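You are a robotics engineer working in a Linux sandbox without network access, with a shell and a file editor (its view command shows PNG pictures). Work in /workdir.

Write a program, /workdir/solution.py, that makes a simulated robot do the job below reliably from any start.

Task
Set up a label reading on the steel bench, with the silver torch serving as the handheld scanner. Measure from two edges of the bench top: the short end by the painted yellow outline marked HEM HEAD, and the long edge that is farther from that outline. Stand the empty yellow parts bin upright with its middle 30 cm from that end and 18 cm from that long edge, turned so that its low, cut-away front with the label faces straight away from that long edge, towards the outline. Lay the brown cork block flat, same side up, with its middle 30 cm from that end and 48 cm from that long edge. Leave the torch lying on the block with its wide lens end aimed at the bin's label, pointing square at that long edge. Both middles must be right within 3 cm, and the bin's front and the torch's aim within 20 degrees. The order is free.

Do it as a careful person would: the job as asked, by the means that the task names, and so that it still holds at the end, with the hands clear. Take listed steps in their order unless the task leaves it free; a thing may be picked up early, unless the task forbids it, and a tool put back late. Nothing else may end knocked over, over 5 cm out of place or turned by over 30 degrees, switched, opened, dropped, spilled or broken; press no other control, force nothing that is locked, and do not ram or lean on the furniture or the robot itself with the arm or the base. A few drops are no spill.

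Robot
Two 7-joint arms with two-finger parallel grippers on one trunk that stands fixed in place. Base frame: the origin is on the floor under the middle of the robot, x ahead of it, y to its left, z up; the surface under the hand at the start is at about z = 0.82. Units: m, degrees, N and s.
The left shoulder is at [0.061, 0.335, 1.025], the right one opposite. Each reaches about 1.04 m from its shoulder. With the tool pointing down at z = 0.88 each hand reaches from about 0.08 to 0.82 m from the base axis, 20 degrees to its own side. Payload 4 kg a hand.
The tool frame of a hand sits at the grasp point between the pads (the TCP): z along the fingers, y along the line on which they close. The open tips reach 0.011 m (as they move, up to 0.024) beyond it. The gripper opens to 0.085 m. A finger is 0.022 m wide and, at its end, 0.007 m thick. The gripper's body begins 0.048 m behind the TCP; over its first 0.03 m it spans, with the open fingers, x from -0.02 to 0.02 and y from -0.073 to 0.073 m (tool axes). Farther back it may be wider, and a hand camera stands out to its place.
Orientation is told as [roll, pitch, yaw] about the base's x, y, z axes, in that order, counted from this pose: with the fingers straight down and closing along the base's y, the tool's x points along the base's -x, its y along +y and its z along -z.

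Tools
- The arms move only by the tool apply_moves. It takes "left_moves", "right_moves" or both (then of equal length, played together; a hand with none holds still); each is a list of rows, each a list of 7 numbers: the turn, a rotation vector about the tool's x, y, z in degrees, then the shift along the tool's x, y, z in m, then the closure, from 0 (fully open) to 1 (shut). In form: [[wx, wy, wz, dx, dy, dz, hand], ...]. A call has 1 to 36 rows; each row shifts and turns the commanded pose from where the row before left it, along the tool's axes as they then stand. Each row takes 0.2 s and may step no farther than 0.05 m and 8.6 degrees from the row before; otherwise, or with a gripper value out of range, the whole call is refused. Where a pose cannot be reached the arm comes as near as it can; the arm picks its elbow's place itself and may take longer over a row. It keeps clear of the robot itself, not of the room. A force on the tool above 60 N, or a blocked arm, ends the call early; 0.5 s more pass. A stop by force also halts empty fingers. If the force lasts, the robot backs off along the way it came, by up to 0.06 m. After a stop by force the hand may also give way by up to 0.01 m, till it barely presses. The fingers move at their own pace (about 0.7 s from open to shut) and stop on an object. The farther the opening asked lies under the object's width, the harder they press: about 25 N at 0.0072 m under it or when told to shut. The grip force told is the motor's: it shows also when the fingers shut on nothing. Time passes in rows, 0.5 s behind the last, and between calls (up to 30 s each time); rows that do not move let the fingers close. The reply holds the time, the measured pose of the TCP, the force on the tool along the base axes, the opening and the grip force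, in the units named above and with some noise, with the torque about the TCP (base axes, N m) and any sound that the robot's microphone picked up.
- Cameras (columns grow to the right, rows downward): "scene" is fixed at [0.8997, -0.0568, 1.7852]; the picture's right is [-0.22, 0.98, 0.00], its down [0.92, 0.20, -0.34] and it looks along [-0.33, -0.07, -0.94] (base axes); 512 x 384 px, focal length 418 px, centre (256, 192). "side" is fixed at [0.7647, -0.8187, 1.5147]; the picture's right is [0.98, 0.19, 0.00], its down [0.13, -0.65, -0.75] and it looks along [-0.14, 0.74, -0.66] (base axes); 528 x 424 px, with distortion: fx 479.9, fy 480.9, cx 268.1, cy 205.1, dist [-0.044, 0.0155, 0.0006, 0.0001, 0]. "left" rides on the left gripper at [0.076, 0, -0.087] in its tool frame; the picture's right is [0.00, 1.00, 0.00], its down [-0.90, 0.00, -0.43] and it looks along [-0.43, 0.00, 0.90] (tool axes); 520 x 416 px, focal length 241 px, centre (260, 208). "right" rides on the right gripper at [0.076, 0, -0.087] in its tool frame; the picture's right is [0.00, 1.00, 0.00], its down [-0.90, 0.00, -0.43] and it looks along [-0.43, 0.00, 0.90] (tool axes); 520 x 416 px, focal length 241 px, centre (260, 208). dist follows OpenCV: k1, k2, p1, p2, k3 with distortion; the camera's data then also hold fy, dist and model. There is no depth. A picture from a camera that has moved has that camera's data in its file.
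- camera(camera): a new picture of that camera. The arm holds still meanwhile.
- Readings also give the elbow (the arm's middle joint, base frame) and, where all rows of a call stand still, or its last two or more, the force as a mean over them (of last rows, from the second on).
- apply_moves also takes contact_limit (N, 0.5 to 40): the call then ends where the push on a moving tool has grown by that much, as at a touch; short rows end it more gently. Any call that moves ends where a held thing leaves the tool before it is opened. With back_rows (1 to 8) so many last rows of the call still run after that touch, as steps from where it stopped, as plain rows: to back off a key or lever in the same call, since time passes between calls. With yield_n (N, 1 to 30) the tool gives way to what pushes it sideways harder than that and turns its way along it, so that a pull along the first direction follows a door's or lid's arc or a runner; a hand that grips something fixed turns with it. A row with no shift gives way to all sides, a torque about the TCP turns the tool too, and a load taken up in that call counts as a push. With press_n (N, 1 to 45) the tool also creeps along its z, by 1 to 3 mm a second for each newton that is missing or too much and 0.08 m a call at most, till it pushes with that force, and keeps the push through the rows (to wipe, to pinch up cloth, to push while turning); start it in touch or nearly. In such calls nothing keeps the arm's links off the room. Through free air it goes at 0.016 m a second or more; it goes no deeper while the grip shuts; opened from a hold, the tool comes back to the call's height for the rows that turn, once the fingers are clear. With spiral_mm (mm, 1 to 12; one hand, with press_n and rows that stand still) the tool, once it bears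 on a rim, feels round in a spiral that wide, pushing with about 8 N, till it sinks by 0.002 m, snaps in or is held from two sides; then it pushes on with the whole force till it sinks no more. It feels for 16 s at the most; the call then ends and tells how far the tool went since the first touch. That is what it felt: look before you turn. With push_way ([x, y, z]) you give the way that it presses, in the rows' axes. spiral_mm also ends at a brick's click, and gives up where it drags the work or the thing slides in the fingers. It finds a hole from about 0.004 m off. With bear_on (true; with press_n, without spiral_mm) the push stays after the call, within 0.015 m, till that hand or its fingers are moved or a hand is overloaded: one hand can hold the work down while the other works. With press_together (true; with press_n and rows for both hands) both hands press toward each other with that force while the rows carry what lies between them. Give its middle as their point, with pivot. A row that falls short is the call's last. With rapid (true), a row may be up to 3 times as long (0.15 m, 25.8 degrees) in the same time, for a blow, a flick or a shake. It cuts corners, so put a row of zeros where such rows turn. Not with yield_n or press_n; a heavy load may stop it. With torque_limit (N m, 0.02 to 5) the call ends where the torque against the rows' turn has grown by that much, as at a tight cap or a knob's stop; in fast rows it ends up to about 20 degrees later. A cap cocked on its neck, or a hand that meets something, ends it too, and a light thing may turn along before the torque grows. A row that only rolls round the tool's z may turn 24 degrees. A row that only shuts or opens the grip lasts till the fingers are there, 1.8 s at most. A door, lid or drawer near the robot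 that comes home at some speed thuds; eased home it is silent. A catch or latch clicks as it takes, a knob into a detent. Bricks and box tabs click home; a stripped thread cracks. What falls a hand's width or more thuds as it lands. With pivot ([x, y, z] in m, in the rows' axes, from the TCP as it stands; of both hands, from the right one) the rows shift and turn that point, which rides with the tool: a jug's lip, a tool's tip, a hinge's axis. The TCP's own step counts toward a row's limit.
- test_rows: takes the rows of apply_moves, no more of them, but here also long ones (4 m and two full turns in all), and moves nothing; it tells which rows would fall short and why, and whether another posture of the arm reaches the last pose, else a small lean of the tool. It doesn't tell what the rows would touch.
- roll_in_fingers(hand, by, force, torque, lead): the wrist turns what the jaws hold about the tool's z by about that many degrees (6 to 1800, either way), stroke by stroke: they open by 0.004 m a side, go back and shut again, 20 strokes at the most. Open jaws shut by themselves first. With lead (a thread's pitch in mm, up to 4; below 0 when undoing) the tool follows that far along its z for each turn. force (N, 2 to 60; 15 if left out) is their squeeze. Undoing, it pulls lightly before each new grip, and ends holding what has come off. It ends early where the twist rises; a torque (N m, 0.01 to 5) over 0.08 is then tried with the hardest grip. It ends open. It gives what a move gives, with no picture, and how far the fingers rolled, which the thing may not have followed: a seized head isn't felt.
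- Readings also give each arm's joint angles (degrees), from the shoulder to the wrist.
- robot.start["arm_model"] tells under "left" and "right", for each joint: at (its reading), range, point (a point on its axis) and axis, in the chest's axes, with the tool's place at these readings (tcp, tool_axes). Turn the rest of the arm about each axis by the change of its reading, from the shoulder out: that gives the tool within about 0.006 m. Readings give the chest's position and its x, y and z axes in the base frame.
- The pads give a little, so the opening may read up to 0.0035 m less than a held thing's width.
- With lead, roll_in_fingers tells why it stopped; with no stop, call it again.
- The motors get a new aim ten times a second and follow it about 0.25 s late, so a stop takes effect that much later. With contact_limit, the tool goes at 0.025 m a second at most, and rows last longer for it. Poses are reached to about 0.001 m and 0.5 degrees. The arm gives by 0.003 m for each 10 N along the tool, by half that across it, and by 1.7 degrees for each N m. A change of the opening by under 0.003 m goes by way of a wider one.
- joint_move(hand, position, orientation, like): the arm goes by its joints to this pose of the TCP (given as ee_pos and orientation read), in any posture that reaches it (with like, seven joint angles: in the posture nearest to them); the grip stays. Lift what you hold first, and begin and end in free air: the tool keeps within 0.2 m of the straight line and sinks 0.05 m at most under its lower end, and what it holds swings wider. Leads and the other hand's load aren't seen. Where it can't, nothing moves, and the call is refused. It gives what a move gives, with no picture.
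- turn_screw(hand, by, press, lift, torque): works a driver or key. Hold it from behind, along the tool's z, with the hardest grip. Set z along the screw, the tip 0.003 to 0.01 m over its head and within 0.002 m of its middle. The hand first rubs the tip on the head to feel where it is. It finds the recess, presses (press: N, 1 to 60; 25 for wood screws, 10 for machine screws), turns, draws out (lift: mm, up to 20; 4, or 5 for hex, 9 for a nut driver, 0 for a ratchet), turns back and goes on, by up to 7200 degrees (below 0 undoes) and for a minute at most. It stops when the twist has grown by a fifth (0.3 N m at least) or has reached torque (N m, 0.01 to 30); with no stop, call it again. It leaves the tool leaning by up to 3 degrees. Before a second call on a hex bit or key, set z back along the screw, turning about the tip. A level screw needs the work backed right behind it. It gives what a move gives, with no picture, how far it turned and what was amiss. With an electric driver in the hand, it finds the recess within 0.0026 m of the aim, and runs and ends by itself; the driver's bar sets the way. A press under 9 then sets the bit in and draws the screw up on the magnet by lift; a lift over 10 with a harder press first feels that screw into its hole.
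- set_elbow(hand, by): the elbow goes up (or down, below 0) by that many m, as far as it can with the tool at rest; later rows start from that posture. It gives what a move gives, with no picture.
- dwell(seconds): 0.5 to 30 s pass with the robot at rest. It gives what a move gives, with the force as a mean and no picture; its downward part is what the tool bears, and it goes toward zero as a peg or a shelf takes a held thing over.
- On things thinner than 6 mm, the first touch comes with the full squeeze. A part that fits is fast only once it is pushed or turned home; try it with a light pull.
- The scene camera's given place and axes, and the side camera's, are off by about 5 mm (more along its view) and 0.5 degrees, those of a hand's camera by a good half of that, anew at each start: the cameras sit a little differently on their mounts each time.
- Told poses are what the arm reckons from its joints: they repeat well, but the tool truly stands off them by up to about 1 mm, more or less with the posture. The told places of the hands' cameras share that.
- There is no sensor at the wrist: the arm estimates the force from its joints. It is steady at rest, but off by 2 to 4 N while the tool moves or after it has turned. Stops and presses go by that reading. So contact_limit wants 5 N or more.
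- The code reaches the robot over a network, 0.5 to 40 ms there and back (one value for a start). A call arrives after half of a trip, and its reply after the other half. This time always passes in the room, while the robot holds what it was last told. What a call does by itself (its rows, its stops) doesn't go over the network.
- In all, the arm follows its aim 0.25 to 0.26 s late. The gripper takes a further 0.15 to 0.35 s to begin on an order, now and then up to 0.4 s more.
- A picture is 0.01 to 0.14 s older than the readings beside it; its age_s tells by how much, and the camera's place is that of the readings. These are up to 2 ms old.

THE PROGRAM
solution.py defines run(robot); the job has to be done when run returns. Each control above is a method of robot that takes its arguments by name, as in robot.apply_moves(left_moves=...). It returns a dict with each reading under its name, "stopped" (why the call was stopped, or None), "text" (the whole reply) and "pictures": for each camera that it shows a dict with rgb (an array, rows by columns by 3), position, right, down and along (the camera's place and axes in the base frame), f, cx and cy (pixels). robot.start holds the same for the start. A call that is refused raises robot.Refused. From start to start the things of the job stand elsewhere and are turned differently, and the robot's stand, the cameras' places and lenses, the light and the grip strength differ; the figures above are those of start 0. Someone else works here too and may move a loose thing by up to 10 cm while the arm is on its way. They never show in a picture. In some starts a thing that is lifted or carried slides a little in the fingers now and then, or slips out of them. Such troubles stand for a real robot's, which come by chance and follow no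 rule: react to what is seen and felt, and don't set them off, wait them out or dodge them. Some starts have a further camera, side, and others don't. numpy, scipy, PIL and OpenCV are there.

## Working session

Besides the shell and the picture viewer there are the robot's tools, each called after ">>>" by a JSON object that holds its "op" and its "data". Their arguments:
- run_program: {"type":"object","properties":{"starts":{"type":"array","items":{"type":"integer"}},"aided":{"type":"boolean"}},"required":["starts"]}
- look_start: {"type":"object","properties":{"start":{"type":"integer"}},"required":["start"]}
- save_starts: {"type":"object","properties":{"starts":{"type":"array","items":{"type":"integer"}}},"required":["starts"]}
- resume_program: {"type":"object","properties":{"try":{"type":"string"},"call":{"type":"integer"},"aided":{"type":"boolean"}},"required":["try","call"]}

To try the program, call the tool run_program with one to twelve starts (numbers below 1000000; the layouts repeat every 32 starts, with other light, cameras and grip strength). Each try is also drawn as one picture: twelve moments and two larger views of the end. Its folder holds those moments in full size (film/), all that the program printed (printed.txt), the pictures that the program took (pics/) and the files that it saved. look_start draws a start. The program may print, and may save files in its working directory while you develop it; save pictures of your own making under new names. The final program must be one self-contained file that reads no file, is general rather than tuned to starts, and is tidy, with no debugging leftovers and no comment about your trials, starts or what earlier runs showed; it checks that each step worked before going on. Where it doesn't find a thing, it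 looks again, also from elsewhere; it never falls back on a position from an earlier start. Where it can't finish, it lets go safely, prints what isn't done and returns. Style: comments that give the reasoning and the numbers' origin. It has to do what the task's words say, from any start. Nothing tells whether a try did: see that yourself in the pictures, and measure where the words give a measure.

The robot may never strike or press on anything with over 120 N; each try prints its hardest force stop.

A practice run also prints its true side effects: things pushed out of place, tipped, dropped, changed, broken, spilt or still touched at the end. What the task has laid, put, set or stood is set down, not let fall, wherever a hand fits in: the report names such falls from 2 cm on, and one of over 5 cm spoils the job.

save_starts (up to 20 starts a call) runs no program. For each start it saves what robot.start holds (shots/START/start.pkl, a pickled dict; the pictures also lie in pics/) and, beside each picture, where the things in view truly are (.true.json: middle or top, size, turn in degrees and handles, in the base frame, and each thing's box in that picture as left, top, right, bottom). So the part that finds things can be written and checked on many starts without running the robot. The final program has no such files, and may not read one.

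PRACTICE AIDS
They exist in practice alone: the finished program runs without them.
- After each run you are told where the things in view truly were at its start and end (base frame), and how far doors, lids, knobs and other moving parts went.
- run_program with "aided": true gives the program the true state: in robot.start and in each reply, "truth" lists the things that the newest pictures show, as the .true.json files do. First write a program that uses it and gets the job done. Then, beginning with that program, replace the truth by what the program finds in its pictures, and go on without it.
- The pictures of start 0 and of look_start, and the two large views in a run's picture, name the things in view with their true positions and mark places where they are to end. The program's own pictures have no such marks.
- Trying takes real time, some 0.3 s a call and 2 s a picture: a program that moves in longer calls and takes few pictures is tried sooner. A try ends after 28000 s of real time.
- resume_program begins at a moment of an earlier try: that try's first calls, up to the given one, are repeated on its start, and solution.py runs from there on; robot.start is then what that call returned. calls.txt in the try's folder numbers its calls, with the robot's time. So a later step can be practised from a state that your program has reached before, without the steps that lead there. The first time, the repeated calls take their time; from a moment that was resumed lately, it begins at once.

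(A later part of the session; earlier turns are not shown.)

```bash
cd /workdir/dev; cat p4_act.py p9_dev.py build.sh
```

```text
# ------------------------------------------------------------------------------------------------
# Moving
# ------------------------------------------------------------------------------------------------

# Where an idle hand waits: out of the fixed cameras' view, its own camera facing the work.
PARKED = {'left': np.array([0.46, 0.50, 1.16, 80 * DEG, -20 * DEG]),
          'right': np.array([0.46, -0.55, 1.16, -100 * DEG, -20 * DEG])}
# Further places to look from when something is not found.
LOOKOUTS = (('right', np.array([0.60, -0.30, 1.20, 0, 20 * DEG])),
            ('left', np.array([0.60, 0.15, 1.20, 0, 20 * DEG])),
            ('right', np.array([0.78, -0.12, 1.18, 10 * DEG, 40 * DEG])))
ELBOW_UP = [0, 20, 0, 80, 0, 80, 0]     # the posture that arm_angles reckons with
SHUT = 0.0


class Arms:
    """The robot's controls, in stances and finger gaps."""

    def __init__(self, robot):
        self.robot = robot
        self.readings = robot.start
        self.fixed_cameras = [name for name in robot.start['pictures'] if name not in PARKED]
        self.asked_gap = {side: FULL_GAP for side in PARKED}

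    def pose(self, side):
        return tool_pose(self.readings, side)

    def stance(self, side):
        pose = self.pose(side)
        yaw = np.arctan2(pose[0, 1], -pose[1, 1])
        return unwound(side, np.array([*pose[:3, 3], yaw, np.arctan2(pose[2, 0], -pose[2, 2])]))

    def gap(self, side):
        return self.readings[side + '_finger_gap']

    def look(self, camera):
        return View(camera, self.robot.camera(camera=camera)['pictures'][camera], self.readings)

    def _row(self, side, motion):
        closure = np.clip(1 - self.asked_gap[side] / FULL_GAP, 0, 1)
        return [float(value) for value in (*motion, closure)]

    def _play(self, side, rows, **options):
        for first in range(0, len(rows), 36):
            moves = {side + '_moves': rows[first:first + 36]}
            self.readings = self.robot.apply_moves(**moves, **options)
            if self.readings['stopped']:
                return self.readings['stopped']
        return None

    def move(self, side, stances, shift=0.04, turn=8 * DEG, **options):
        """Go through the stances by rows of that size; gives the reason if the move was stopped."""
        knots = [self.stance(side), *stances]
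        poses = [self.pose(side)] + [stance_pose(stance) for leg in zip(knots, knots[1:])
                                     for stance in between(*leg, shift, turn)[1:]]
        rows = []
        for before, after in zip(poses, poses[1:]):
            change = np.linalg.inv(before) @ after
            twist = Rotation.from_matrix(change[:3, :3]).as_rotvec(degrees=True)
            twist *= min(1.0, 8.5 / max(np.linalg.norm(twist), 1e-6))       # a row's limit is 8.6
            rows.append(self._row(side, [*twist, *change[:3, 3]]))
        return self._play(side, rows, **options)

    def go(self, side, stances, **options):
        """Move, and make sure that the hand has arrived."""
        for _ in range(2):
            stopped = self.move(side, stances, **options)
            if stopped:
                raise Setback(f'the {side} hand was stopped: {stopped}')
            stances = stances[-1:]
            off = np.linalg.inv(stance_pose(stances[0])) @ self.pose(side)
            if (np.linalg.norm(off[:3, 3]) < 0.004
                    and Rotation.from_matrix(off[:3, :3]).magnitude() < 2.5 * DEG):
                return
        raise Setback(f'the {side} hand fell short')

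    def set_gap(self, side, gap):
        self.asked_gap[side] = gap
        self._play(side, [self._row(side, [0] * 6)])

    def rise(self, side):
        """Draw the empty hand back along its fingers to travel height."""
        stance = self.stance(side)
        if stance[2] < TRAVEL_Z - 0.005:
            self.move(side, [backed(stance, TRAVEL_Z - stance[2])], shift=0.025)

    def travel(self, side, stance):
        """Take the empty hand to a stance at travel height; by the joints if rows fall short."""
        self.rise(side)
        try:
            self.go(side, [unwound(side, stance)])
        except Setback:
            if self.readings['stopped'] or not self.swing(side, raised(stance, 0.04)):
                raise
            self.go(side, [unwound(side, stance)])

    def swing(self, side, stance):
        """Go by the joints, into the elbow-up posture; tells whether the robot found a way."""
        turn = Rotation.from_matrix(stance_pose(stance)[:3, :3] @ np.diag([-1.0, 1, -1]))
        try:
            self.readings = self.robot.joint_move(
                hand=side, position=stance[:3].tolist(),
                orientation=turn.as_euler('xyz', degrees=True).tolist(), like=ELBOW_UP)
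        except self.robot.Refused:
            return False
        return True

    def park(self, side):
        if np.linalg.norm(self.stance(side)[:3] - PARKED[side][:3]) > 0.02:
            self.rise(side)
            self.asked_gap[side] = FULL_GAP
            self.travel(side, PARKED[side])


# ------------------------------------------------------------------------------------------------
# The job
# ------------------------------------------------------------------------------------------------

MOST_ROUNDS = 24            # three to six are needed if nothing goes amiss


class Job:
    def __init__(self, robot):
        self.arms = Arms(robot)
        self.bench = None
        self.poses = {}
        self.clutter = None
        self.undone = list(THINGS)

    def planner(self):
        return Planner(self.bench, self.clutter, self.poses)

    def others(self, thing):
        return {other: pose for other, pose in self.poses.items() if other is not thing}

    def run(self):
        for side in PARKED:
            self.arms.swing(side, PARKED[side])
        setbacks = 0
        for _ in range(MOST_ROUNDS):
            try:
                self.survey()
                self.undone = self.planner().pending()
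                if not self.undone:
                    return
                self.carry_out(self.planner().next_step())
                setbacks = 0
            except Setback as setback:
                print(f'Looking again: {setback}.')
                setbacks += 1
                if setbacks == 7:
                    raise GiveUp(str(setback)) from setback
        raise GiveUp('the things did not stay in place')

    # -- Looking ---------------------------------------------------------------------------------

    def survey(self):
        """Find the bench's corner, the three things and the clutter, with the hands clear."""
        for side in PARKED:
            self.arms.park(side)
        views = [self.arms.look(camera) for camera in (*self.arms.fixed_cameras, *PARKED)]
        missing = self.interpret(views)
        for side, stance in LOOKOUTS:
            if missing:
                self.arms.travel(side, stance)
                views.append(self.arms.look(side))
                self.arms.park(side)
                missing = self.interpret(views)
        if missing:
            raise Setback(f'the {missing} is not to be seen')
        self.clutter = map_clutter(views, self.bench, self.poses)

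    def interpret(self, views):
        """Take the poses from these pictures; gives the name of what they do not show."""
        if not self.bench:
            bench = Bench(views)
            if not bench.confirmed(views):
                return 'corner of the bench by the painted outline'
            self.bench = bench
        poses = {}
        for thing in THINGS:
            sighting = self.find(views, thing, poses)
            if sighting.match < FOUND:
                return thing.name
            poses[thing] = sighting.pose
            # A pose measured from close by is kept while these far views agree with it.
            known = self.poses.get(thing)
            if (known is not None and np.linalg.norm((known - sighting.pose)[:3, 3]) < 0.01
                    and turned(thing, known, sighting.pose) < 6 * DEG):
                poses[thing] = known
        self.poses = poses
        return None

    def find(self, views, thing, others):
        """Look where the thing was last seen and, unless it is plainly there, everywhere."""
        sightings = []
        if thing in self.poses:
            sightings.append(fit_resting(views, thing, self.poses[thing], others))
        if not sightings or sightings[0].match < 0.75:
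            sightings.append(search(views, thing, self.bench, others))
        return max(sightings, key=Sighting.merit)

    def look_closely(self, side, thing):
        """Measure the thing with the hand's camera; gives how far its ends were off."""
        known = self.poses[thing]
        sighting = fit_resting([self.arms.look(side)], thing, known, self.others(thing))
        if sighting.match < FOUND:
            raise Setback(f'the {thing.name} is not where it was')
        self.poses[thing] = sighting.pose
        return apart(known, sighting.pose) + turned(thing, known, sighting.pose) * thing.size[0] / 2

    def check_hold(self, step, held):
        """Where the thing hangs now, in the tool frame."""
        thing, tool = step.thing, self.arms.pose(step.side)
        # The pads give by up to 3.5 mm; the bin's wall is too thin to be told by the gap.
        if not -0.008 < self.arms.gap(step.side) - thing.thickness < 0.009:
            raise Setback(f'the fingers do not hold the {thing.name} as they should')
        sighting = fit_held([self.arms.look(step.side)], thing, tool @ held, step.grip.spot)
        if sighting.match < FOUND - 0.1:            # the fingers hide and shade a part of it
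            raise Setback(f'the {thing.name} is not seen in the fingers')
        return np.linalg.inv(tool) @ sighting.pose

    # -- Handling --------------------------------------------------------------------------------

    def carry_out(self, step):
        step = self.approach(step)
        if not step:
            return
        if step.grip:
            self.carry(step)
        else:
            self.arms.go(step.side, step.route, shift=0.005, contact_limit=15)
            away = step.route[-1] + step.start - step.route[0]
            self.arms.move(step.side, [away, raised(away, 0.05)], shift=0.015)
            self.poses[step.thing] = step.target
        self.arms.move(step.side, [hovering(self.arms.stance(step.side))], shift=0.025)
        self.look_closely(step.side, step.thing)

    def approach(self, step):
        """Bring the open fingers to the thing, looking on the way; gives the step as last planned."""
        arms, thing, side = self.arms, step.thing, step.side
        close = False
        for _ in range(8):
            arms.asked_gap[side] = step.gap
            if close:
                arms.go(side, [self.over(step)], shift=0.03)
            else:
                arms.travel(side, hovering(step.start))
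            shifted = self.look_closely(side, thing)
            if not self.planner().pending():
                return None
            before, step = step, self.planner().next_step(step)
            if (step.thing, step.side) != (thing, side):
                return None
            similar = np.abs(step.start - before.start).max() < 0.2 and shifted < 0.02
            if close and similar:
                arms.asked_gap[side] = step.gap
                arms.go(side, [self.over(step), step.start], shift=0.005, contact_limit=10)
                return step
            close = similar
        raise Setback(f'the {thing.name} does not lie still')

    @staticmethod
    def over(step):
        """The stance with the fingertips just above the thing."""
        return backed(step.start, 0.055) if step.grip else raised(step.start, 0.045)

    def carry(self, step):
        """Grip the thing, carry it along the route and set it down."""
        arms, thing, side = self.arms, step.thing, step.side
        arms.set_gap(side, SHUT)
        held = np.linalg.inv(stance_pose(step.start)) @ self.poses[thing]
        rest = step.start
        try:
            if abs(arms.gap(side) - thing.thickness) > 0.008:
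                raise Setback(f'the fingers have not closed on the {thing.name}')
            arms.go(side, step.route[:1], shift=0.01)
            held = self.check_hold(step, held)
            arms.go(side, step.route[1:], shift=0.02, turn=6 * DEG)
            rest = step.grip.stance(step.target)
            held = self.check_hold(step, held)
            # Make up for what the thing has slid along the fingers.
            rest[:2] += (step.target - stance_pose(rest) @ held)[:2, 3]
            arms.go(side, [np.array([*rest[:2], *step.route[-1][2:]])], shift=0.01)
            self.poses[thing] = step.target
        finally:
            self.set_down(step, min(rest[2], arms.stance(side)[2]))

    def set_down(self, step, height):
        """Lower the hand until what it holds bears on something, at about that height; let go."""
        arms, side = self.arms, step.side
        stance = arms.stance(side)
        if arms.gap(side) > step.thing.thickness - 0.008 and stance[2] > height + 0.002:
            # At 1.5 mm a row the arm's lag of 0.25 s adds only some 6 N after the touch.
            arms.move(side, [raised(stance, height - 0.004 - stance[2])],
                      shift=0.0015, contact_limit=6)
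        arms.set_gap(side, step.gap)


def run(robot):
    job = Job(robot)
    try:
        job.run()
        print('The bin, the block and the torch are in place.')
    except (GiveUp, robot.Refused) as trouble:
        print(f'Stopped: {trouble}. Not in place: {", ".join(thing.name for thing in job.undone)}.')
        for side in PARKED:
            job.arms.rise(side)


# ---- development logging ----
import pickle, time
_LOG = []
def _f(p): return f'({p[0,3]:.3f} {p[1,3]:.3f} {p[2,3]:.3f} y{heading(p)/DEG:.1f} p{-np.arcsin(p[2,0])/DEG:.1f})'
class _Spy:
    def __init__(s, r): s.r = r; s.start = r.start; s.Refused = r.Refused; s.last = r.start; s.t0 = time.time()
    def __getattr__(s, n):
        def call(**k):
            x = getattr(s.r, n)(**k)
            if n == 'camera':
                tr = [t for t in x.get('truth', []) if t['name'] in ('parts bin', 'sanding block', 'torch')]
                _LOG.append((k['camera'], x['pictures'][k['camera']], {a: b for a, b in s.last.items() if a != 'pictures'}, tr))
                print(f'  pic{len(_LOG)-1}', k['camera'], *[f"{t['name'][-5:]}{t['centre']}y{t['yaw']}t{t['tilt']}" for t in tr])
            else:
                s.last = x
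                h = k.get('hand') or ('left' if 'left_moves' in k else 'right')
                print(f"  mv t{x['t']} r{time.time()-s.t0:.0f} {n[0]} {h[0]} n{len(k.get(h+'_moves', []))}", x[h+'_ee_pos'], 'F', x[h+'_wrist_force'], 'g', x[h+'_finger_gap'], x[h+'_grasp_force'], 'q', [round(q) for q in x[h+'_joint angles']], x['stopped'] or '', *[l for l in x['text'].split('\n') if 'sound' in l or 'heard' in l])
            return x
        return call
def _wrap(name):
    f = globals()[name]
    def g(views, thing, guess, *a):
        r = f(views, thing, guess, *a)
        print(f'  {name} {thing.name} {_f(guess)} -> {_f(r.pose)} m{r.match:.2f} s{r.score:.0f}')
        _FITS.append((name, len(_LOG), len(views), thing.name, guess, r.pose, r.match, {k.name: v for k, v in a[0].items()} if isinstance(a[0], dict) else a[0]))
        return r
    globals()[name] = g
_FITS = []
_wrap('fit_resting'); _wrap('fit_held')
_co = Job.carry_out
def _carry_out(self, st):
    print('STEP', st.thing.name, st.side, 'draw' if not st.grip else '', f'lean{st.start[4]/DEG:.0f} yaw{st.start[3]/DEG:.0f} h{st.route[0][2]-st.start[2]:.3f} to', _f(st.target), 'bench', _f(self.bench.corner))
    _MAPS.append(self.clutter.astype('f2'))
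    return _co(self, st)
_MAPS = []
Job.carry_out = _carry_out
_run = run
def run(robot):
    try: _run(_Spy(robot))
    finally: pickle.dump((_LOG, _FITS, _MAPS), open('log.pkl', 'wb'))
cd /workdir/dev; cat p0_head.py p1_shapes.py p2_see.py p3_plan.py p4_act.py > see.py
if [ "$1" = final ]; then cp see.py ../solution.py; else cat see.py p9_dev.py > ../solution.py; fi
```

```bash
cd /workdir/dev; sh build.sh; python3 -c "import sys; sys.path.insert(0,'..'); import solution"; nproc
```

```text
2
```

>>> {"op": "run_program", "data": {"starts": [1,15], "aided": true}}

```text
start 1: the program ran to its end; ended at 243 s after 145 calls; force stops 0; side effects: none; picture: runs/005_start1/film.png
truly, at the start (base frame, m): parts bin middle [0.679, 0.147, 0.882], turned 50.0 degrees; sanding block middle [0.689, -0.123, 0.835], turned -90.0 degrees; torch middle [0.488, -0.284, 0.842], turned 135.0 degrees; cross screwdriver middle [0.484, -0.5, 0.835], turned -90.0 degrees; 58 mm bevelled hem roller middle [0.66, -0.43, 0.845], turned -90.0 degrees; 50 mm bevelled hem roller middle [0.66, -0.503, 0.845], turned -90.0 degrees; roller rack middle [0.66, -0.54, 0.843], turned -90.0 degrees; 50 mm flat hem roller middle [0.66, -0.577, 0.845], turned -90.0 degrees
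truly, at the end (base frame, m): parts bin middle [0.457, -0.054, 0.882], turned 90.0 degrees; sanding block middle [0.775, -0.056, 0.835], turned -180.0 degrees; torch middle [0.798, -0.057, 0.871], turned -180.0 degrees; cross screwdriver middle [0.484, -0.5, 0.835], turned -90.0 degrees; 50 mm flat hem roller middle [0.66, -0.577, 0.845], turned -90.0 degrees; 50 mm bevelled hem roller middle [0.66, -0.503, 0.845], turned -90.0 degrees; roller rack middle [0.66, -0.54, 0.843], turned -90.0 degrees; 58 mm bevelled hem roller middle [0.66, -0.43, 0.845], turned -90.0 degrees
> (0.857 -0.081 0.820 y-51.4 p-0.0) m0.29 s0
  mv t225.1 r452 a r n14 [0.6009, -0.2991, 1.1989] F [1.0, 0.5, -1.4] g 0.0852 0.0 q [13, 18, 14, 61, -4, 82, 0] 
  pic70 right s bin[0.457, -0.054, 0.882]y90.0t0 block[0.775, -0.056, 0.835]y-180.0t0 torch[0.798, -0.057, 0.871]y-180.0t2
  mv t228.4 r459 a r n14 [0.4586, -0.5493, 1.1588] F [0.7, 1.0, -1.2] g 0.0852 0.1 q [-23, 28, 35, 55, -33, 114, -53] 
  fit_resting bin (0.456 -0.055 0.820 y-0.5 p-0.0) -> (0.456 -0.055 0.820 y-0.0 p-0.0) m0.95 s5989
  fit_resting block (0.775 -0.070 0.820 y24.2 p-0.0) -> (0.778 -0.077 0.820 y28.3 p-0.0) m0.49 s0
  fit_resting block (0.775 -0.070 0.820 y20.0 p0.0) -> (0.778 -0.078 0.820 y28.3 p-0.0) m0.49 s0
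  mv t231.8 r465 a l n12 [0.5982, 0.1488, 1.199] F [-0.7, -1.1, 0.3] g 0.0852 0.1 q [23, 23, 2, 53, 7, 85, -21] 
  pic71 left s bin[0.457, -0.054, 0.882]y90.0t0 block[0.775, -0.056, 0.835]y-180.0t0 torch[0.798, -0.057, 0.871]y-180.0t2
  mv t234.7 r471 a l n12 [0.4607, 0.5004, 1.1605] F [-1.2, -0.6, -0.9] g 0.0852 0.1 q [-23, 27, 20, 54, -23, 115, -45] 
  fit_resting bin (0.456 -0.055 0.820 y-0.5 p-0.0) -> (0.456 -0.055 0.820 y-0.0 p-0.0) m0.92 s7081
  fit_resting block (0.775 -0.070 0.820 y24.2 p-0.0) -> (0.773 -0.059 0.820 y4.4 p-0.0) m0.45 s0
  fit_resting block (0.775 -0.060 0.820 y0.0 p0.0) -> (0.775 -0.059 0.820 y4.2 p-0.0) m0.45 s0
  fit_resting block (1.045 0.215 0.820 y10.0 p0.0) -> (1.061 0.218 0.820 y26.7 p-0.0) m0.00 s0
  fit_resting block (1.030 -0.460 0.820 y40.0 p0.0) -> (1.058 -0.468 0.820 y40.0 p-0.0) m0.00 s0
  mv t238.7 r477 a r n16 [0.7815, -0.1198, 1.1783] F [-0.8, 1.4, -0.8] g 0.0852 0.1 q [25, 36, 15, 45, -6, 60, -5] 
  pic72 right s bin[0.457, -0.054, 0.882]y90.0t0 block[0.775, -0.056, 0.835]y-180.0t0 torch[0.798, -0.057, 0.871]y-180.0t2
  mv t242.5 r484 a r n16 [0.4612, -0.5521, 1.1563] F [0.2, 2.0, -2.1] g 0.0852 0.1 q [-23, 29, 36, 55, -33, 113, -53] 
  mv t243.2 r485 a r n1 [0.4606, -0.5499, 1.1603] F [0.2, -0.3, -2.7] g 0.0852 0.1 q [-23, 28, 36, 55, -33, 114, -53] 
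  fit_resting bin (0.456 -0.055 0.820 y-0.5 p-0.0) -> (0.456 -0.055 0.820 y-0.0 p-0.0) m0.92 s7081
  fit_resting block (0.775 -0.070 0.820 y24.2 p-0.0) -> (0.775 -0.059 0.820 y-0.8 p-0.0) m0.42 s0
  fit_resting block (0.775 -0.060 0.820 y0.0 p0.0) -> (0.775 -0.058 0.820 y0.0 p-0.0) m0.42 s0
  fit_resting block (1.040 -0.640 0.820 y0.0 p0.0) -> (1.048 -0.672 0.820 y0.0 p-0.0) m0.00 s0
Looking again: the block is not to be seen.
Stopped: the block is not to be seen. Not in place: torch.

start 15: the program ran to its end; ended at 111 s after 66 calls; force stops 0; side effects: none; picture: runs/005_start15/film.png
truly, at the start (base frame, m): parts bin middle [0.669, 0.074, 0.882], turned 50.0 degrees; sanding block middle [0.62, -0.247, 0.835], turned -90.0 degrees; torch middle [0.497, -0.365, 0.842], turned 115.0 degrees; cross screwdriver middle [0.45, -0.588, 0.835], turned -90.0 degrees
truly, at the end (base frame, m): parts bin middle [0.529, -0.048, 0.882], turned 89.0 degrees; sanding block middle [0.837, -0.051, 0.835], turned 179.0 degrees; torch middle [0.851, -0.051, 0.871], turned 179.0 degrees; cross screwdriver middle [0.45, -0.588, 0.835], turned -90.0 degrees; 50 mm flat hem roller middle [0.71, -0.577, 0.845], turned -90.0 degrees; 50 mm bevelled hem roller middle [0.71, -0.503, 0.845], turned -90.0 degrees; roller rack middle [0.71, -0.54, 0.843], turned -90.0 degrees; 58 mm bevelled hem roller middle [0.71, -0.43, 0.845], turned -90.0 degrees; locating pin middle [0.71, -0.759, 0.868], turned -90.0 degrees
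]y179.0t0 torch[0.498, -0.365, 0.887]y116.0t0
  fit_held torch (0.497 -0.361 0.865 y116.0 p-0.2) -> (0.497 -0.360 0.870 y116.0 p-1.2) m0.50 s155
  mv t99.4 r194 a r n26 [0.8605, -0.0496, 0.8972] F [0.2, -1.4, -1.4] g 0.0299 24.9 q [22, 67, -7, 28, 22, 57, -31] 
  pic25 right s bin[0.529, -0.048, 0.882]y89.0t0 block[0.837, -0.051, 0.835]y179.0t0 torch[0.852, -0.051, 0.887]y179.0t0
  fit_held torch (0.847 -0.049 0.870 y179.3 p-0.7) -> (0.847 -0.049 0.866 y179.4 p2.3) m0.46 s129
  mv t100.1 r197 a r n1 [0.8619, -0.0492, 0.8958] F [0.8, -1.7, -1.1] g 0.0299 25.1 q [22, 68, -7, 26, 22, 59, -30] 
  mv t103.2 r204 a r n13 [0.8612, -0.0495, 0.8811] F [0.8, 1.1, 2.0] g 0.0299 24.7 q [22, 68, -7, 28, 22, 57, -31] 
  mv t105.2 r207 a r n1 [0.8605, -0.0496, 0.8809] F [-0.3, 0.4, -0.6] g 0.0605 0.0 q [22, 68, -7, 28, 22, 57, -31] 
  mv t107.2 r211 a r n7 [0.7784, -0.0476, 1.0179] F [0.1, -0.1, 0.9] g 0.0601 0.1 q [25, 49, -6, 45, 22, 60, -35] 
  pic26 right s bin[0.529, -0.048, 0.882]y89.0t0 block[0.837, -0.051, 0.835]y179.0t0 torch[0.851, -0.051, 0.871]y179.0t2
  fit_resting torch (0.848 -0.049 0.850 y179.5 p-0.0) -> (0.845 -0.047 0.850 y2.9 p-0.0) m0.70 s265
  mv t111.1 r218 a r n16 [0.4603, -0.5507, 1.1604] F [-2.0, 3.5, -0.6] g 0.0851 0.1 q [-36, 27, 9, 54, -22, 110, -61] 
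  pic27 scene s bin[0.529, -0.048, 0.882]y89.0t0 block[0.837, -0.051, 0.835]y179.0t0 torch[0.851, -0.051, 0.871]y179.0t2
  pic28 side s bin[0.529, -0.048, 0.882]y89.0t0 block[0.837, -0.051, 0.835]y179.0t0 torch[0.851, -0.051, 0.871]y179.0t2
  pic29 left s bin[0.529, -0.048, 0.882]y89.0t0 block[0.837, -0.051, 0.835]y179.0t0 torch[0.851, -0.051, 0.871]y179.0t2
  pic30 right s bin[0.529, -0.048, 0.882]y89.0t0 block[0.837, -0.051, 0.835]y179.0t0 torch[0.851, -0.051, 0.871]y179.0t2
  fit_resting bin (0.530 -0.052 0.820 y-1.0 p-0.0) -> (0.531 -0.045 0.820 y-1.0 p-0.0) m0.95 s4372
  fit_resting block (0.836 -0.049 0.820 y-0.5 p-0.0) -> (0.844 -0.061 0.820 y-12.0 p-0.0) m0.58 s78
  fit_resting block (0.840 -0.065 0.820 y10.0 p0.0) -> (0.844 -0.064 0.820 y-6.7 p-0.0) m0.58 s78
  fit_resting torch (0.845 -0.047 0.850 y2.9 p-0.0) -> (0.861 -0.063 0.850 y-175.7 p-0.0) m0.65 s125
  fit_resting torch (1.045 0.175 0.820 y0.0 p0.0) -> (1.155 0.260 0.820 y57.6 p-0.0) m0.00 s0
  fit_resting torch (0.630 -0.050 0.820 y90.0 p0.0) -> (0.628 -0.044 0.820 y92.1 p-0.0) m0.00 s0
  fit_resting torch (0.850 0.190 0.820 y170.0 p0.0) -> (0.810 0.173 0.820 y-12.7 p-0.0) m0.20 s0
The bin, the block and the torch are in place.
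```

View /workdir/runs/005_start1/film.png

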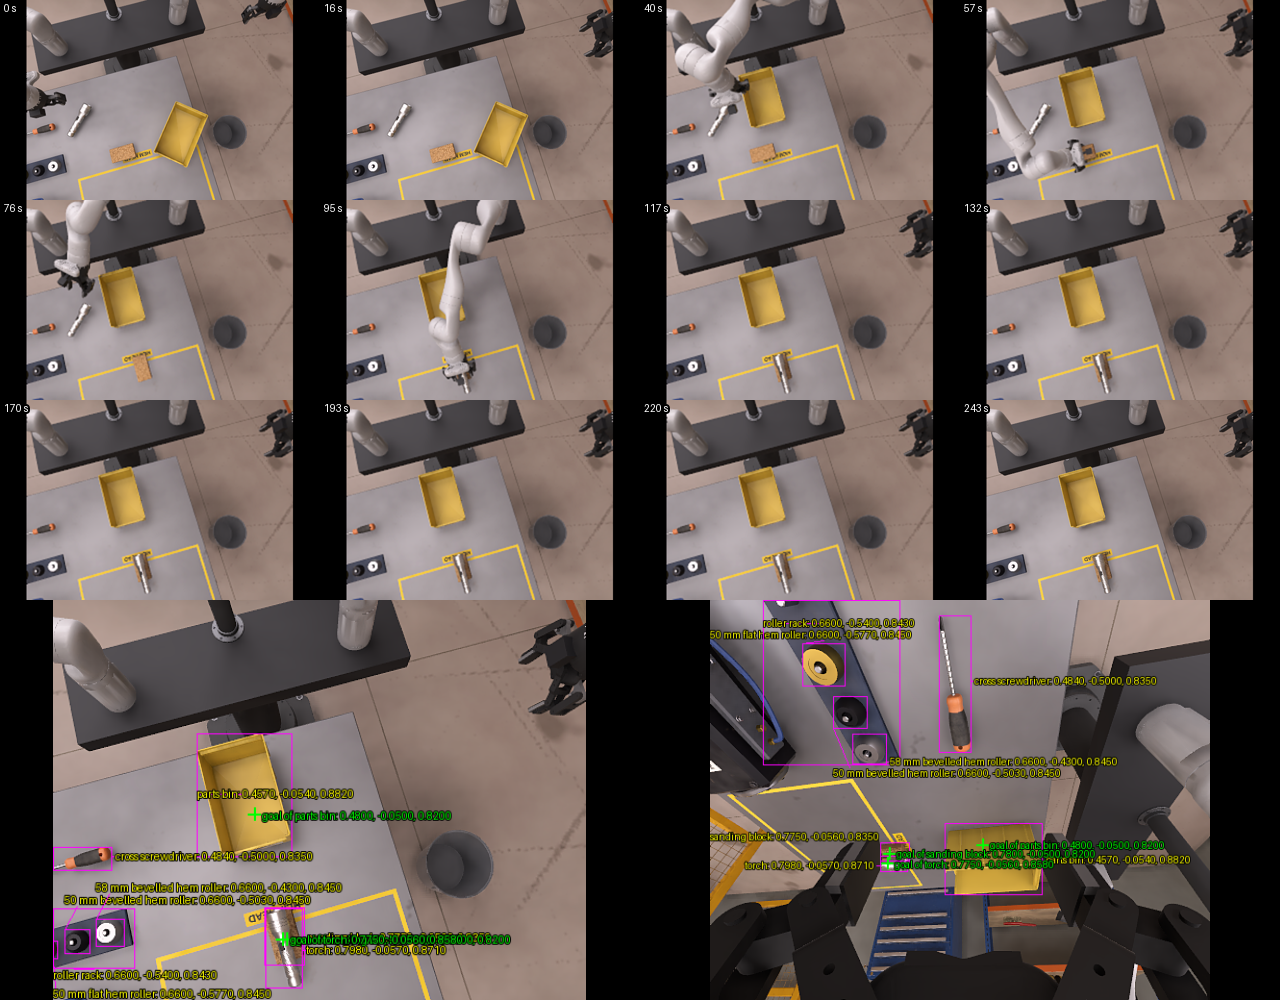

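```bash
cd /workdir; head -c 11000 runs/005_start1/printed.txt | cut -c1-200
```

```text
  mv t5.8 r9 j l n0 [0.4598, 0.4997, 1.1606] F [-1.0, 0.6, 1.2] g 0.0852 0.0 q [-19, 28, 28, 54, -26, 116, -42] 
  mv t16.5 r24 j r n0 [0.4599, -0.5503, 1.1602] F [-1.3, -0.8, 0.2] g 0.0852 0.1 q [-26, 28, 28, 54, -29, 113, -56] 
  pic0 scene s bin[0.679, 0.147, 0.882]y50.0t0 block[0.689, -0.123, 0.835]y-90.0t0 torch[0.488, -0.284, 0.842]y135.0t0
  pic1 side s bin[0.679, 0.147, 0.882]y50.0t0 block[0.689, -0.123, 0.835]y-90.0t0 torch[0.488, -0.284, 0.842]y135.0t0
  pic2 left s bin[0.679, 0.147, 0.882]y50.0t0 block[0.689, -0.123, 0.835]y-90.0t0 torch[0.488, -0.284, 0.842]y135.0t0
  pic3 right s bin[0.679, 0.147, 0.882]y50.0t0 block[0.689, -0.123, 0.835]y-90.0t0 torch[0.488, -0.284, 0.842]y135.0t0
  fit_resting bin (0.665 0.165 0.820 y140.0 p0.0) -> (0.681 0.135 0.820 y-42.0 p-0.0) m0.86 s3799
  fit_resting bin (0.725 0.110 0.820 y70.0 p0.0) -> (0.643 0.145 0.820 y-145.1 p-0.0) m0.52 s2542
  fit_resting bin (0.610 0.225 0.820 y100.0 p0.0) -> (0.679 0.135 0.820 y-42.0 p-0.0) m0.86 s3783
  fit_resting block (0.685 -0.125 0.820 y90.0 p0.0) -> (0.688 -0.127 0.820 y89.0 p-0.0) m0.83 s316
  fit_resting torch (0.480 -0.285 0.820 y140.0 p0.0) -> (0.484 -0.290 0.820 y135.9 p-0.0) m0.86 s549
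STEP bin left  lean0 yaw-42 h0.020 to (0.473 -0.055 0.820 y0.0 p-0.0) bench (0.293 0.245 0.820 y0.0 p-0.0)
  mv t22.4 r38 a l n16 [0.6341, 0.0817, 1.0709] F [0.0, 1.3, 3.7] g 0.0504 0.0 q [24, 50, 4, 24, -3, 106, 19] 
  pic4 left s bin[0.679, 0.147, 0.882]y50.0t0 block[0.689, -0.123, 0.835]y-90.0t0 torch[0.488, -0.284, 0.842]y135.0t0
  fit_resting bin (0.681 0.135 0.820 y-42.0 p-0.0) -> (0.679 0.146 0.820 y-40.0 p-0.0) m0.93 s5375
  mv t23.9 r42 a l n3 [0.6323, 0.0902, 0.9852] F [0.3, 0.7, 2.6] g 0.0504 0.1 q [24, 47, 3, 47, -2, 86, 19] 
  pic5 left s bin[0.679, 0.147, 0.882]y50.0t0 block[0.689, -0.123, 0.835]y-90.0t0 torch[0.488, -0.284, 0.842]y135.0t0
  fit_resting bin (0.679 0.146 0.820 y-40.0 p-0.0) -> (0.678 0.145 0.820 y-40.5 p-0.0) m0.93 s7155
  mv t27.2 r46 a l n13 [0.6308, 0.0892, 0.93] F [0.6, -0.3, -0.4] g 0.0504 0.2 q [24, 48, 3, 55, -2, 78, 19] 
  mv t28.9 r50 a l n1 [0.6309, 0.0895, 0.9305] F [0.4, 0.4, -0.8] g 0.0032 19.1 q [24, 48, 3, 55, -2, 77, 19] 
  mv t30.0 r53 a l n2 [0.6303, 0.0901, 0.9489] F [-0.1, 0.2, -4.4] g 0.0029 18.5 q [23, 48, 3, 51, -2, 82, 19] 
  pic6 left s bin[0.677, 0.145, 0.898]y49.0t3 block[0.689, -0.123, 0.835]y-90.0t0 torch[0.488, -0.284, 0.842]y135.0t0
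  fit_held bin (0.676 0.144 0.838 y-40.7 p0.4) -> (0.692 0.131 0.857 y-40.5 p-14.6) m0.86 s6034
  mv t34.0 r64 a l n17 [0.4716, -0.129, 0.9506] F [-1.3, 0.7, 2.6] g 0.0032 19.3 q [53, 47, 13, 53, -9, 81, -43] 
  pic7 left s bin[0.476, -0.056, 0.882]y90.0t0 block[0.689, -0.123, 0.835]y-90.0t0 torch[0.488, -0.284, 0.842]y135.0t0
  fit_held bin (0.493 -0.056 0.860 y-0.4 p-15.2) -> (0.492 -0.056 0.862 y-0.4 p-15.2) m1.00 s4553
  mv t35.0 r68 a l n2 [0.4534, -0.1278, 0.9507] F [1.5, 0.1, 1.3] g 0.0032 18.9 q [55, 45, 12, 57, -9, 79, -44] 
  mv t36.5 r72 a l n17 [0.4533, -0.1278, 0.9507] F [0.3, -0.4, 1.3] g 0.0032 19.3 q [55, 45, 12, 57, -9, 79, -44] stopped in row 5 (left hand): the force on the tool changed by as much as was asked; t
  mv t38.0 r74 a l n1 [0.4539, -0.1274, 0.9508] F [-0.6, 0.4, -0.8] g 0.0496 0.1 q [54, 44, 12, 58, -9, 78, -44] 
  mv t39.7 r76 a l n6 [0.4538, -0.1277, 1.0899] F [-1.5, -0.3, -0.9] g 0.0496 0.1 q [52, 45, 12, 31, -9, 104, -46] 
  pic8 left s bin[0.457, -0.054, 0.882]y90.0t0 block[0.689, -0.123, 0.835]y-90.0t0 torch[0.488, -0.284, 0.842]y135.0t0
  fit_resting bin (0.473 -0.055 0.820 y0.0 p-0.0) -> (0.456 -0.055 0.820 y-0.5 p-0.0) m1.00 s5234
  mv t43.7 r84 a l n16 [0.4588, 0.5003, 1.1614] F [-1.0, -0.8, -1.4] g 0.0852 0.1 q [-15, 28, 37, 55, -30, 117, -39] 
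  pic9 scene s bin[0.457, -0.054, 0.882]y90.0t0 block[0.689, -0.123, 0.835]y-90.0t0 torch[0.488, -0.284, 0.842]y135.0t0
  pic10 side s bin[0.457, -0.054, 0.882]y90.0t0 block[0.689, -0.123, 0.835]y-90.0t0 torch[0.488, -0.284, 0.842]y135.0t0
  pic11 left s bin[0.457, -0.054, 0.882]y90.0t0 block[0.689, -0.123, 0.835]y-90.0t0 torch[0.488, -0.284, 0.842]y135.0t0
  pic12 right s bin[0.457, -0.054, 0.882]y90.0t0 block[0.689, -0.123, 0.835]y-90.0t0 torch[0.488, -0.284, 0.842]y135.0t0
  fit_resting bin (0.456 -0.055 0.820 y-0.5 p-0.0) -> (0.454 -0.058 0.820 y-1.5 p-0.0) m0.94 s4679
  fit_resting block (0.688 -0.127 0.820 y89.0 p-0.0) -> (0.688 -0.127 0.820 y89.0 p-0.0) m0.81 s303
  fit_resting torch (0.484 -0.290 0.820 y135.9 p-0.0) -> (0.484 -0.292 0.820 y136.6 p-0.0) m0.89 s393
STEP block right  lean18 yaw89 h0.020 to (0.773 -0.055 0.820 y0.0 p-0.0) bench (0.293 0.245 0.820 y0.0 p-0.0)
  mv t50.0 r98 a r n25 [0.6865, -0.1872, 1.0192] F [0.1, -2.2, 0.4] g 0.0852 0.1 q [-2, 49, -18, 40, -4, 89, 79] 
  pic13 right s bin[0.457, -0.054, 0.882]y90.0t0 block[0.689, -0.123, 0.835]y-90.0t0 torch[0.488, -0.284, 0.842]y135.0t0
  fit_resting block (0.688 -0.127 0.820 y89.0 p-0.0) -> (0.690 -0.122 0.820 y90.0 p-0.0) m0.92 s640
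  mv t51.6 r101 a r n5 [0.6906, -0.1411, 0.9021] F [-0.6, -2.4, 0.4] g 0.0852 0.0 q [1, 54, -19, 52, -3, 71, 79] 
  pic14 right s bin[0.457, -0.054, 0.882]y90.0t0 block[0.689, -0.123, 0.835]y-90.0t0 torch[0.488, -0.284, 0.842]y135.0t0
  fit_resting block (0.690 -0.122 0.820 y90.0 p-0.0) -> (0.691 -0.122 0.820 y90.0 p-0.0) m0.91 s798
  mv t54.9 r106 a r n13 [0.6905, -0.1246, 0.8458] F [0.2, -0.8, 2.3] g 0.0852 0.0 q [3, 58, -18, 55, -2, 65, 79] 
  mv t56.7 r109 a r n1 [0.6908, -0.1247, 0.846] F [-0.8, -0.2, 2.1] g 0.0619 23.0 q [3, 58, -18, 56, -2, 64, 79] 
  mv t57.8 r112 a r n3 [0.6906, -0.1252, 0.866] F [0.9, 0.3, -0.6] g 0.0619 23.2 q [3, 57, -18, 54, -2, 67, 79] 
  pic15 right s bin[0.457, -0.054, 0.882]y90.0t0 block[0.691, -0.123, 0.855]y-90.0t1 torch[0.488, -0.284, 0.842]y135.0t0
  fit_held block (0.690 -0.123 0.840 y90.3 p0.1) -> (0.690 -0.124 0.836 y90.3 p3.1) m0.98 s784
  mv t61.7 r123 a r n16 [0.77, -0.0545, 0.8674] F [0.3, -0.5, 3.1] g 0.0619 23.0 q [29, 60, 16, 44, -8, 60, -20] 
  pic16 right s bin[0.457, -0.054, 0.882]y90.0t0 block[0.759, -0.053, 0.835]y-180.0t0 torch[0.488, -0.284, 0.842]y135.0t0
  fit_held block (0.772 -0.054 0.837 y-0.2 p2.7) -> (0.757 -0.054 0.817 y-0.1 p7.7) m0.93 s616
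  mv t62.7 r128 a r n2 [0.785, -0.057, 0.8675] F [-1.1, -0.9, 5.2] g 0.0619 22.6 q [28, 63, 16, 37, -9, 64, -20] 
  mv t64.3 r131 a r n17 [0.7859, -0.0574, 0.8675] F [-0.6, 0.3, 1.5] g 0.0619 22.8 q [28, 64, 16, 37, -8, 64, -20] stopped in row 6 (right hand): the force on the tool changed by as much as was asked;
  mv t65.5 r133 a r n1 [0.7861, -0.0564, 0.8673] F [-0.6, -0.4, -1.4] g 0.0852 0.0 q [28, 64, 16, 36, -8, 64, -20] 
  mv t67.4 r136 a r n7 [0.7357, -0.0559, 1.0193] F [1.3, 0.2, -1.2] g 0.0852 0.1 q [30, 51, 17, 34, -6, 79, -21] 
  pic17 right s bin[0.457, -0.054, 0.882]y90.0t0 block[0.775, -0.056, 0.835]y-180.0t0 torch[0.488, -0.284, 0.842]y135.0t0
  fit_resting block (0.773 -0.055 0.820 y0.0 p-0.0) -> (0.780 -0.056 0.820 y0.0 p-0.0) m0.91 s614
  mv t71.0 r143 a r n15 [0.4608, -0.5508, 1.1605] F [-0.5, 0.7, -2.1] g 0.0852 0.2 q [-23, 29, 35, 54, -33, 114, -53] 
  pic18 scene s bin[0.457, -0.054, 0.882]y90.0t0 block[0.775, -0.056, 0.835]y-180.0t0 torch[0.488, -0.284, 0.842]y135.0t0
  pic19 side s bin[0.457, -0.054, 0.882]y90.0t0 block[0.775, -0.056, 0.835]y-180.0t0 torch[0.488, -0.284, 0.842]y135.0t0
  pic20 left s bin[0.457, -0.054, 0.882]y90.0t0 block[0.775, -0.056, 0.835]y-180.0t0 torch[0.488, -0.284, 0.842]y135.0t0
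  pic21 right s bin[0.457, -0.054, 0.882]y90.0t0 block[0.775, -0.056, 0.835]y-180.0t0 torch[0.488, -0.284, 0.842]y135.0t0
  fit_resting bin (0.456 -0.055 0.820 y-0.5 p-0.0) -> (0.454 -0.057 0.820 y-1.0 p-0.0) m0.94 s4683
  fit_resting block (0.780 -0.056 0.820 y0.0 p-0.0) -> (0.772 -0.065 0.820 y-8.3 p-0.0) m0.74 s272
  fit_resting block (0.775 -0.055 0.820 y10.0 p0.0) -> (0.773 -0.063 0.820 y5.8 p-0.0) m0.75 s276
  fit_resting torch (0.484 -0.290 0.820 y135.9 p-0.0) -> (0.483 -0.289 0.820 y135.9 p-0.0) m0.90 s394
STEP torch left  lean37 yaw-44 h0.045 to (0.792 -0.056 0.850 y180.0 p-0.0) bench (0.293 0.245 0.820 y0.0 p-0.0)
  mv t76.2 r156 a l n19 [0.4003, -0.2093, 1.0186] F [-0.8, 1.0, 0.1] g 0.0604 0.0 q [61, 25, -4, 91, 26, 32, -38] 
  pic22 left s bin[0.457, -0.054, 0.882]y90.0t0 block[0.775, -0.056, 0.835]y-180.0t0 torch[0.488, -0.284, 0.842]y135.0t0
  fit_resting torch (0.484 -0.290 0.820 y135.9 p-0.0) -> (0.485 -0.283 0.820 y135.2 p-0.0) m0.93 s527
  mv t77.8 r159 a l n5 [0.4637, -0.2623, 0.9064] F [0.0, 1.1, 2.5] g 0.0604 0.0 q [59, 42, -1, 84, 28, 19, -38] 
  pic23 left s bin[0.457, -0.054, 0.882]y90.0t0 block[0.775, -0.056, 0.835]y-180.0t0 torch[0.488, -0.284, 0.842]y135.0t0
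  fit_resting torch (0.485 -0.283 0.820 y135.2 p-0.0) -> (0.484 -0.281 0.820 y134.5 p-0.0) m0.87 s550
  mv t81.6 r165 a l n15 [0.4913, -0.2888, 0.8513] F [-0.7, -0.4, -0.3] g 0.0604 0.0 q [58, 50, 0, 78, 28, 17, -37] 
  mv t82.9 r168 a l n1 [0.4921, -0.2886, 0.8525] F [-1.8, 0.0, -0.4] g 0.03 23.0 q [58, 50, 0, 78, 28, 18, -37] 
  mv t84.5 r172 a l n5 [0.4907, -0.2886, 0.8957] F [-0.2, -0.6, -3.9] g 0.03 22.5 q [56, 47, -4, 76, 27, 23, -34] 
  pic24 left s bin[0.457, -0.054, 0.882]y90.0t0 block[0.775, -0.056, 0.835]y-180.0t0 torch[0.487, -0.284, 0.886]y135.0t0
  fit_held torch (0.483 -0.281 0.865 y134.3 p-0.2) -> (0.483 -0.281 0.865 y134.3 p-0.2) m0.46 s123
  mv t89.7 r183 a l n23 [0.8029, -0.057, 0.8951] F [-0.3, -1.8, -3.6] g 0.03 22.2 q [37, 62, 7, 42, 19, 46, -45] 
  pic25 left s bin[0.457, -0.054, 0.882]y90.0t0 block[0.775, -0.056, 0.835]y-180.0t0 torch[0.797, -0.057, 0.885]y-180.0t1
  fit_held torch (0.792 -0.057 0.864 y179.9 p-0.2) -> (0.790 -0.057 0.867 y179.9 p-0.2) m0.45 s117
  mv t90.5 r186 a l n1 [0.8046, -0.0572, 0.897] F [-0.3, -1.3, -3.3] g 0.03 22.9 q [37, 63, 8, 41, 19, 47, -45] 
  mv t94.0 r193 a l n14 [0.8037, -0.0572, 0.8801] F [-0.9, 0.1, 0.2] g 0.03 22.6 q [37, 63, 6, 43, 21, 44, -47] stopped in row 14 (left hand): the force on the tool changed by as much as was asked; th
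  mv t95.1 r195 a l n1 [0.8042, -0.0572, 0.8816] F [-0.9, 0.1, 1.1] g 0.0604 0.1 q [37, 63, 6, 43, 21, 45, -46] 
  mv t97.2 r199 a l n8 [0.697, -0.0566, 1.0216] F [-0.2, 0.0, -0.3] g 0.0604 0.0 q [44, 43, 8, 60, 22, 50, -50] 
  pic26 left s bin[0.457, -0.054, 0.882]y90.0t0 block[0.775, -0.056, 0.835]y-180.0t0 torch[0.798, -0.057, 0.871]y-180.0t2
  fit_resting torch (0.792 -0.056 0.850 y180.0 p-0.0) -> (0.788 -0.055 0.850 y3.4 p-0.0) m0.70 s273
  mv t101.0 r206 a l n16 [0.4579, 0.4981, 1.1621] F [0.1, -0.7, -2.5] g 0.0852 0.0 q [-22, 27, 22, 55, -24, 115, -44] 
  pic27 scene s bin[0.457, -0.054, 0.882]y90.0t0 block[0.775, -0.056, 0.835]y-180.0t0 torch[0.798, -0.057, 0.871]y-180.0t2
  pic28 side s bin[0.457, -0.054, 0.882]y90.0t0 block[0.775, -0.056, 0.835]y-180.0t0 torch[0.798, -0.057, 0.871]y-180.0t2
  pic29 left s bin[0.457, -0.054
```

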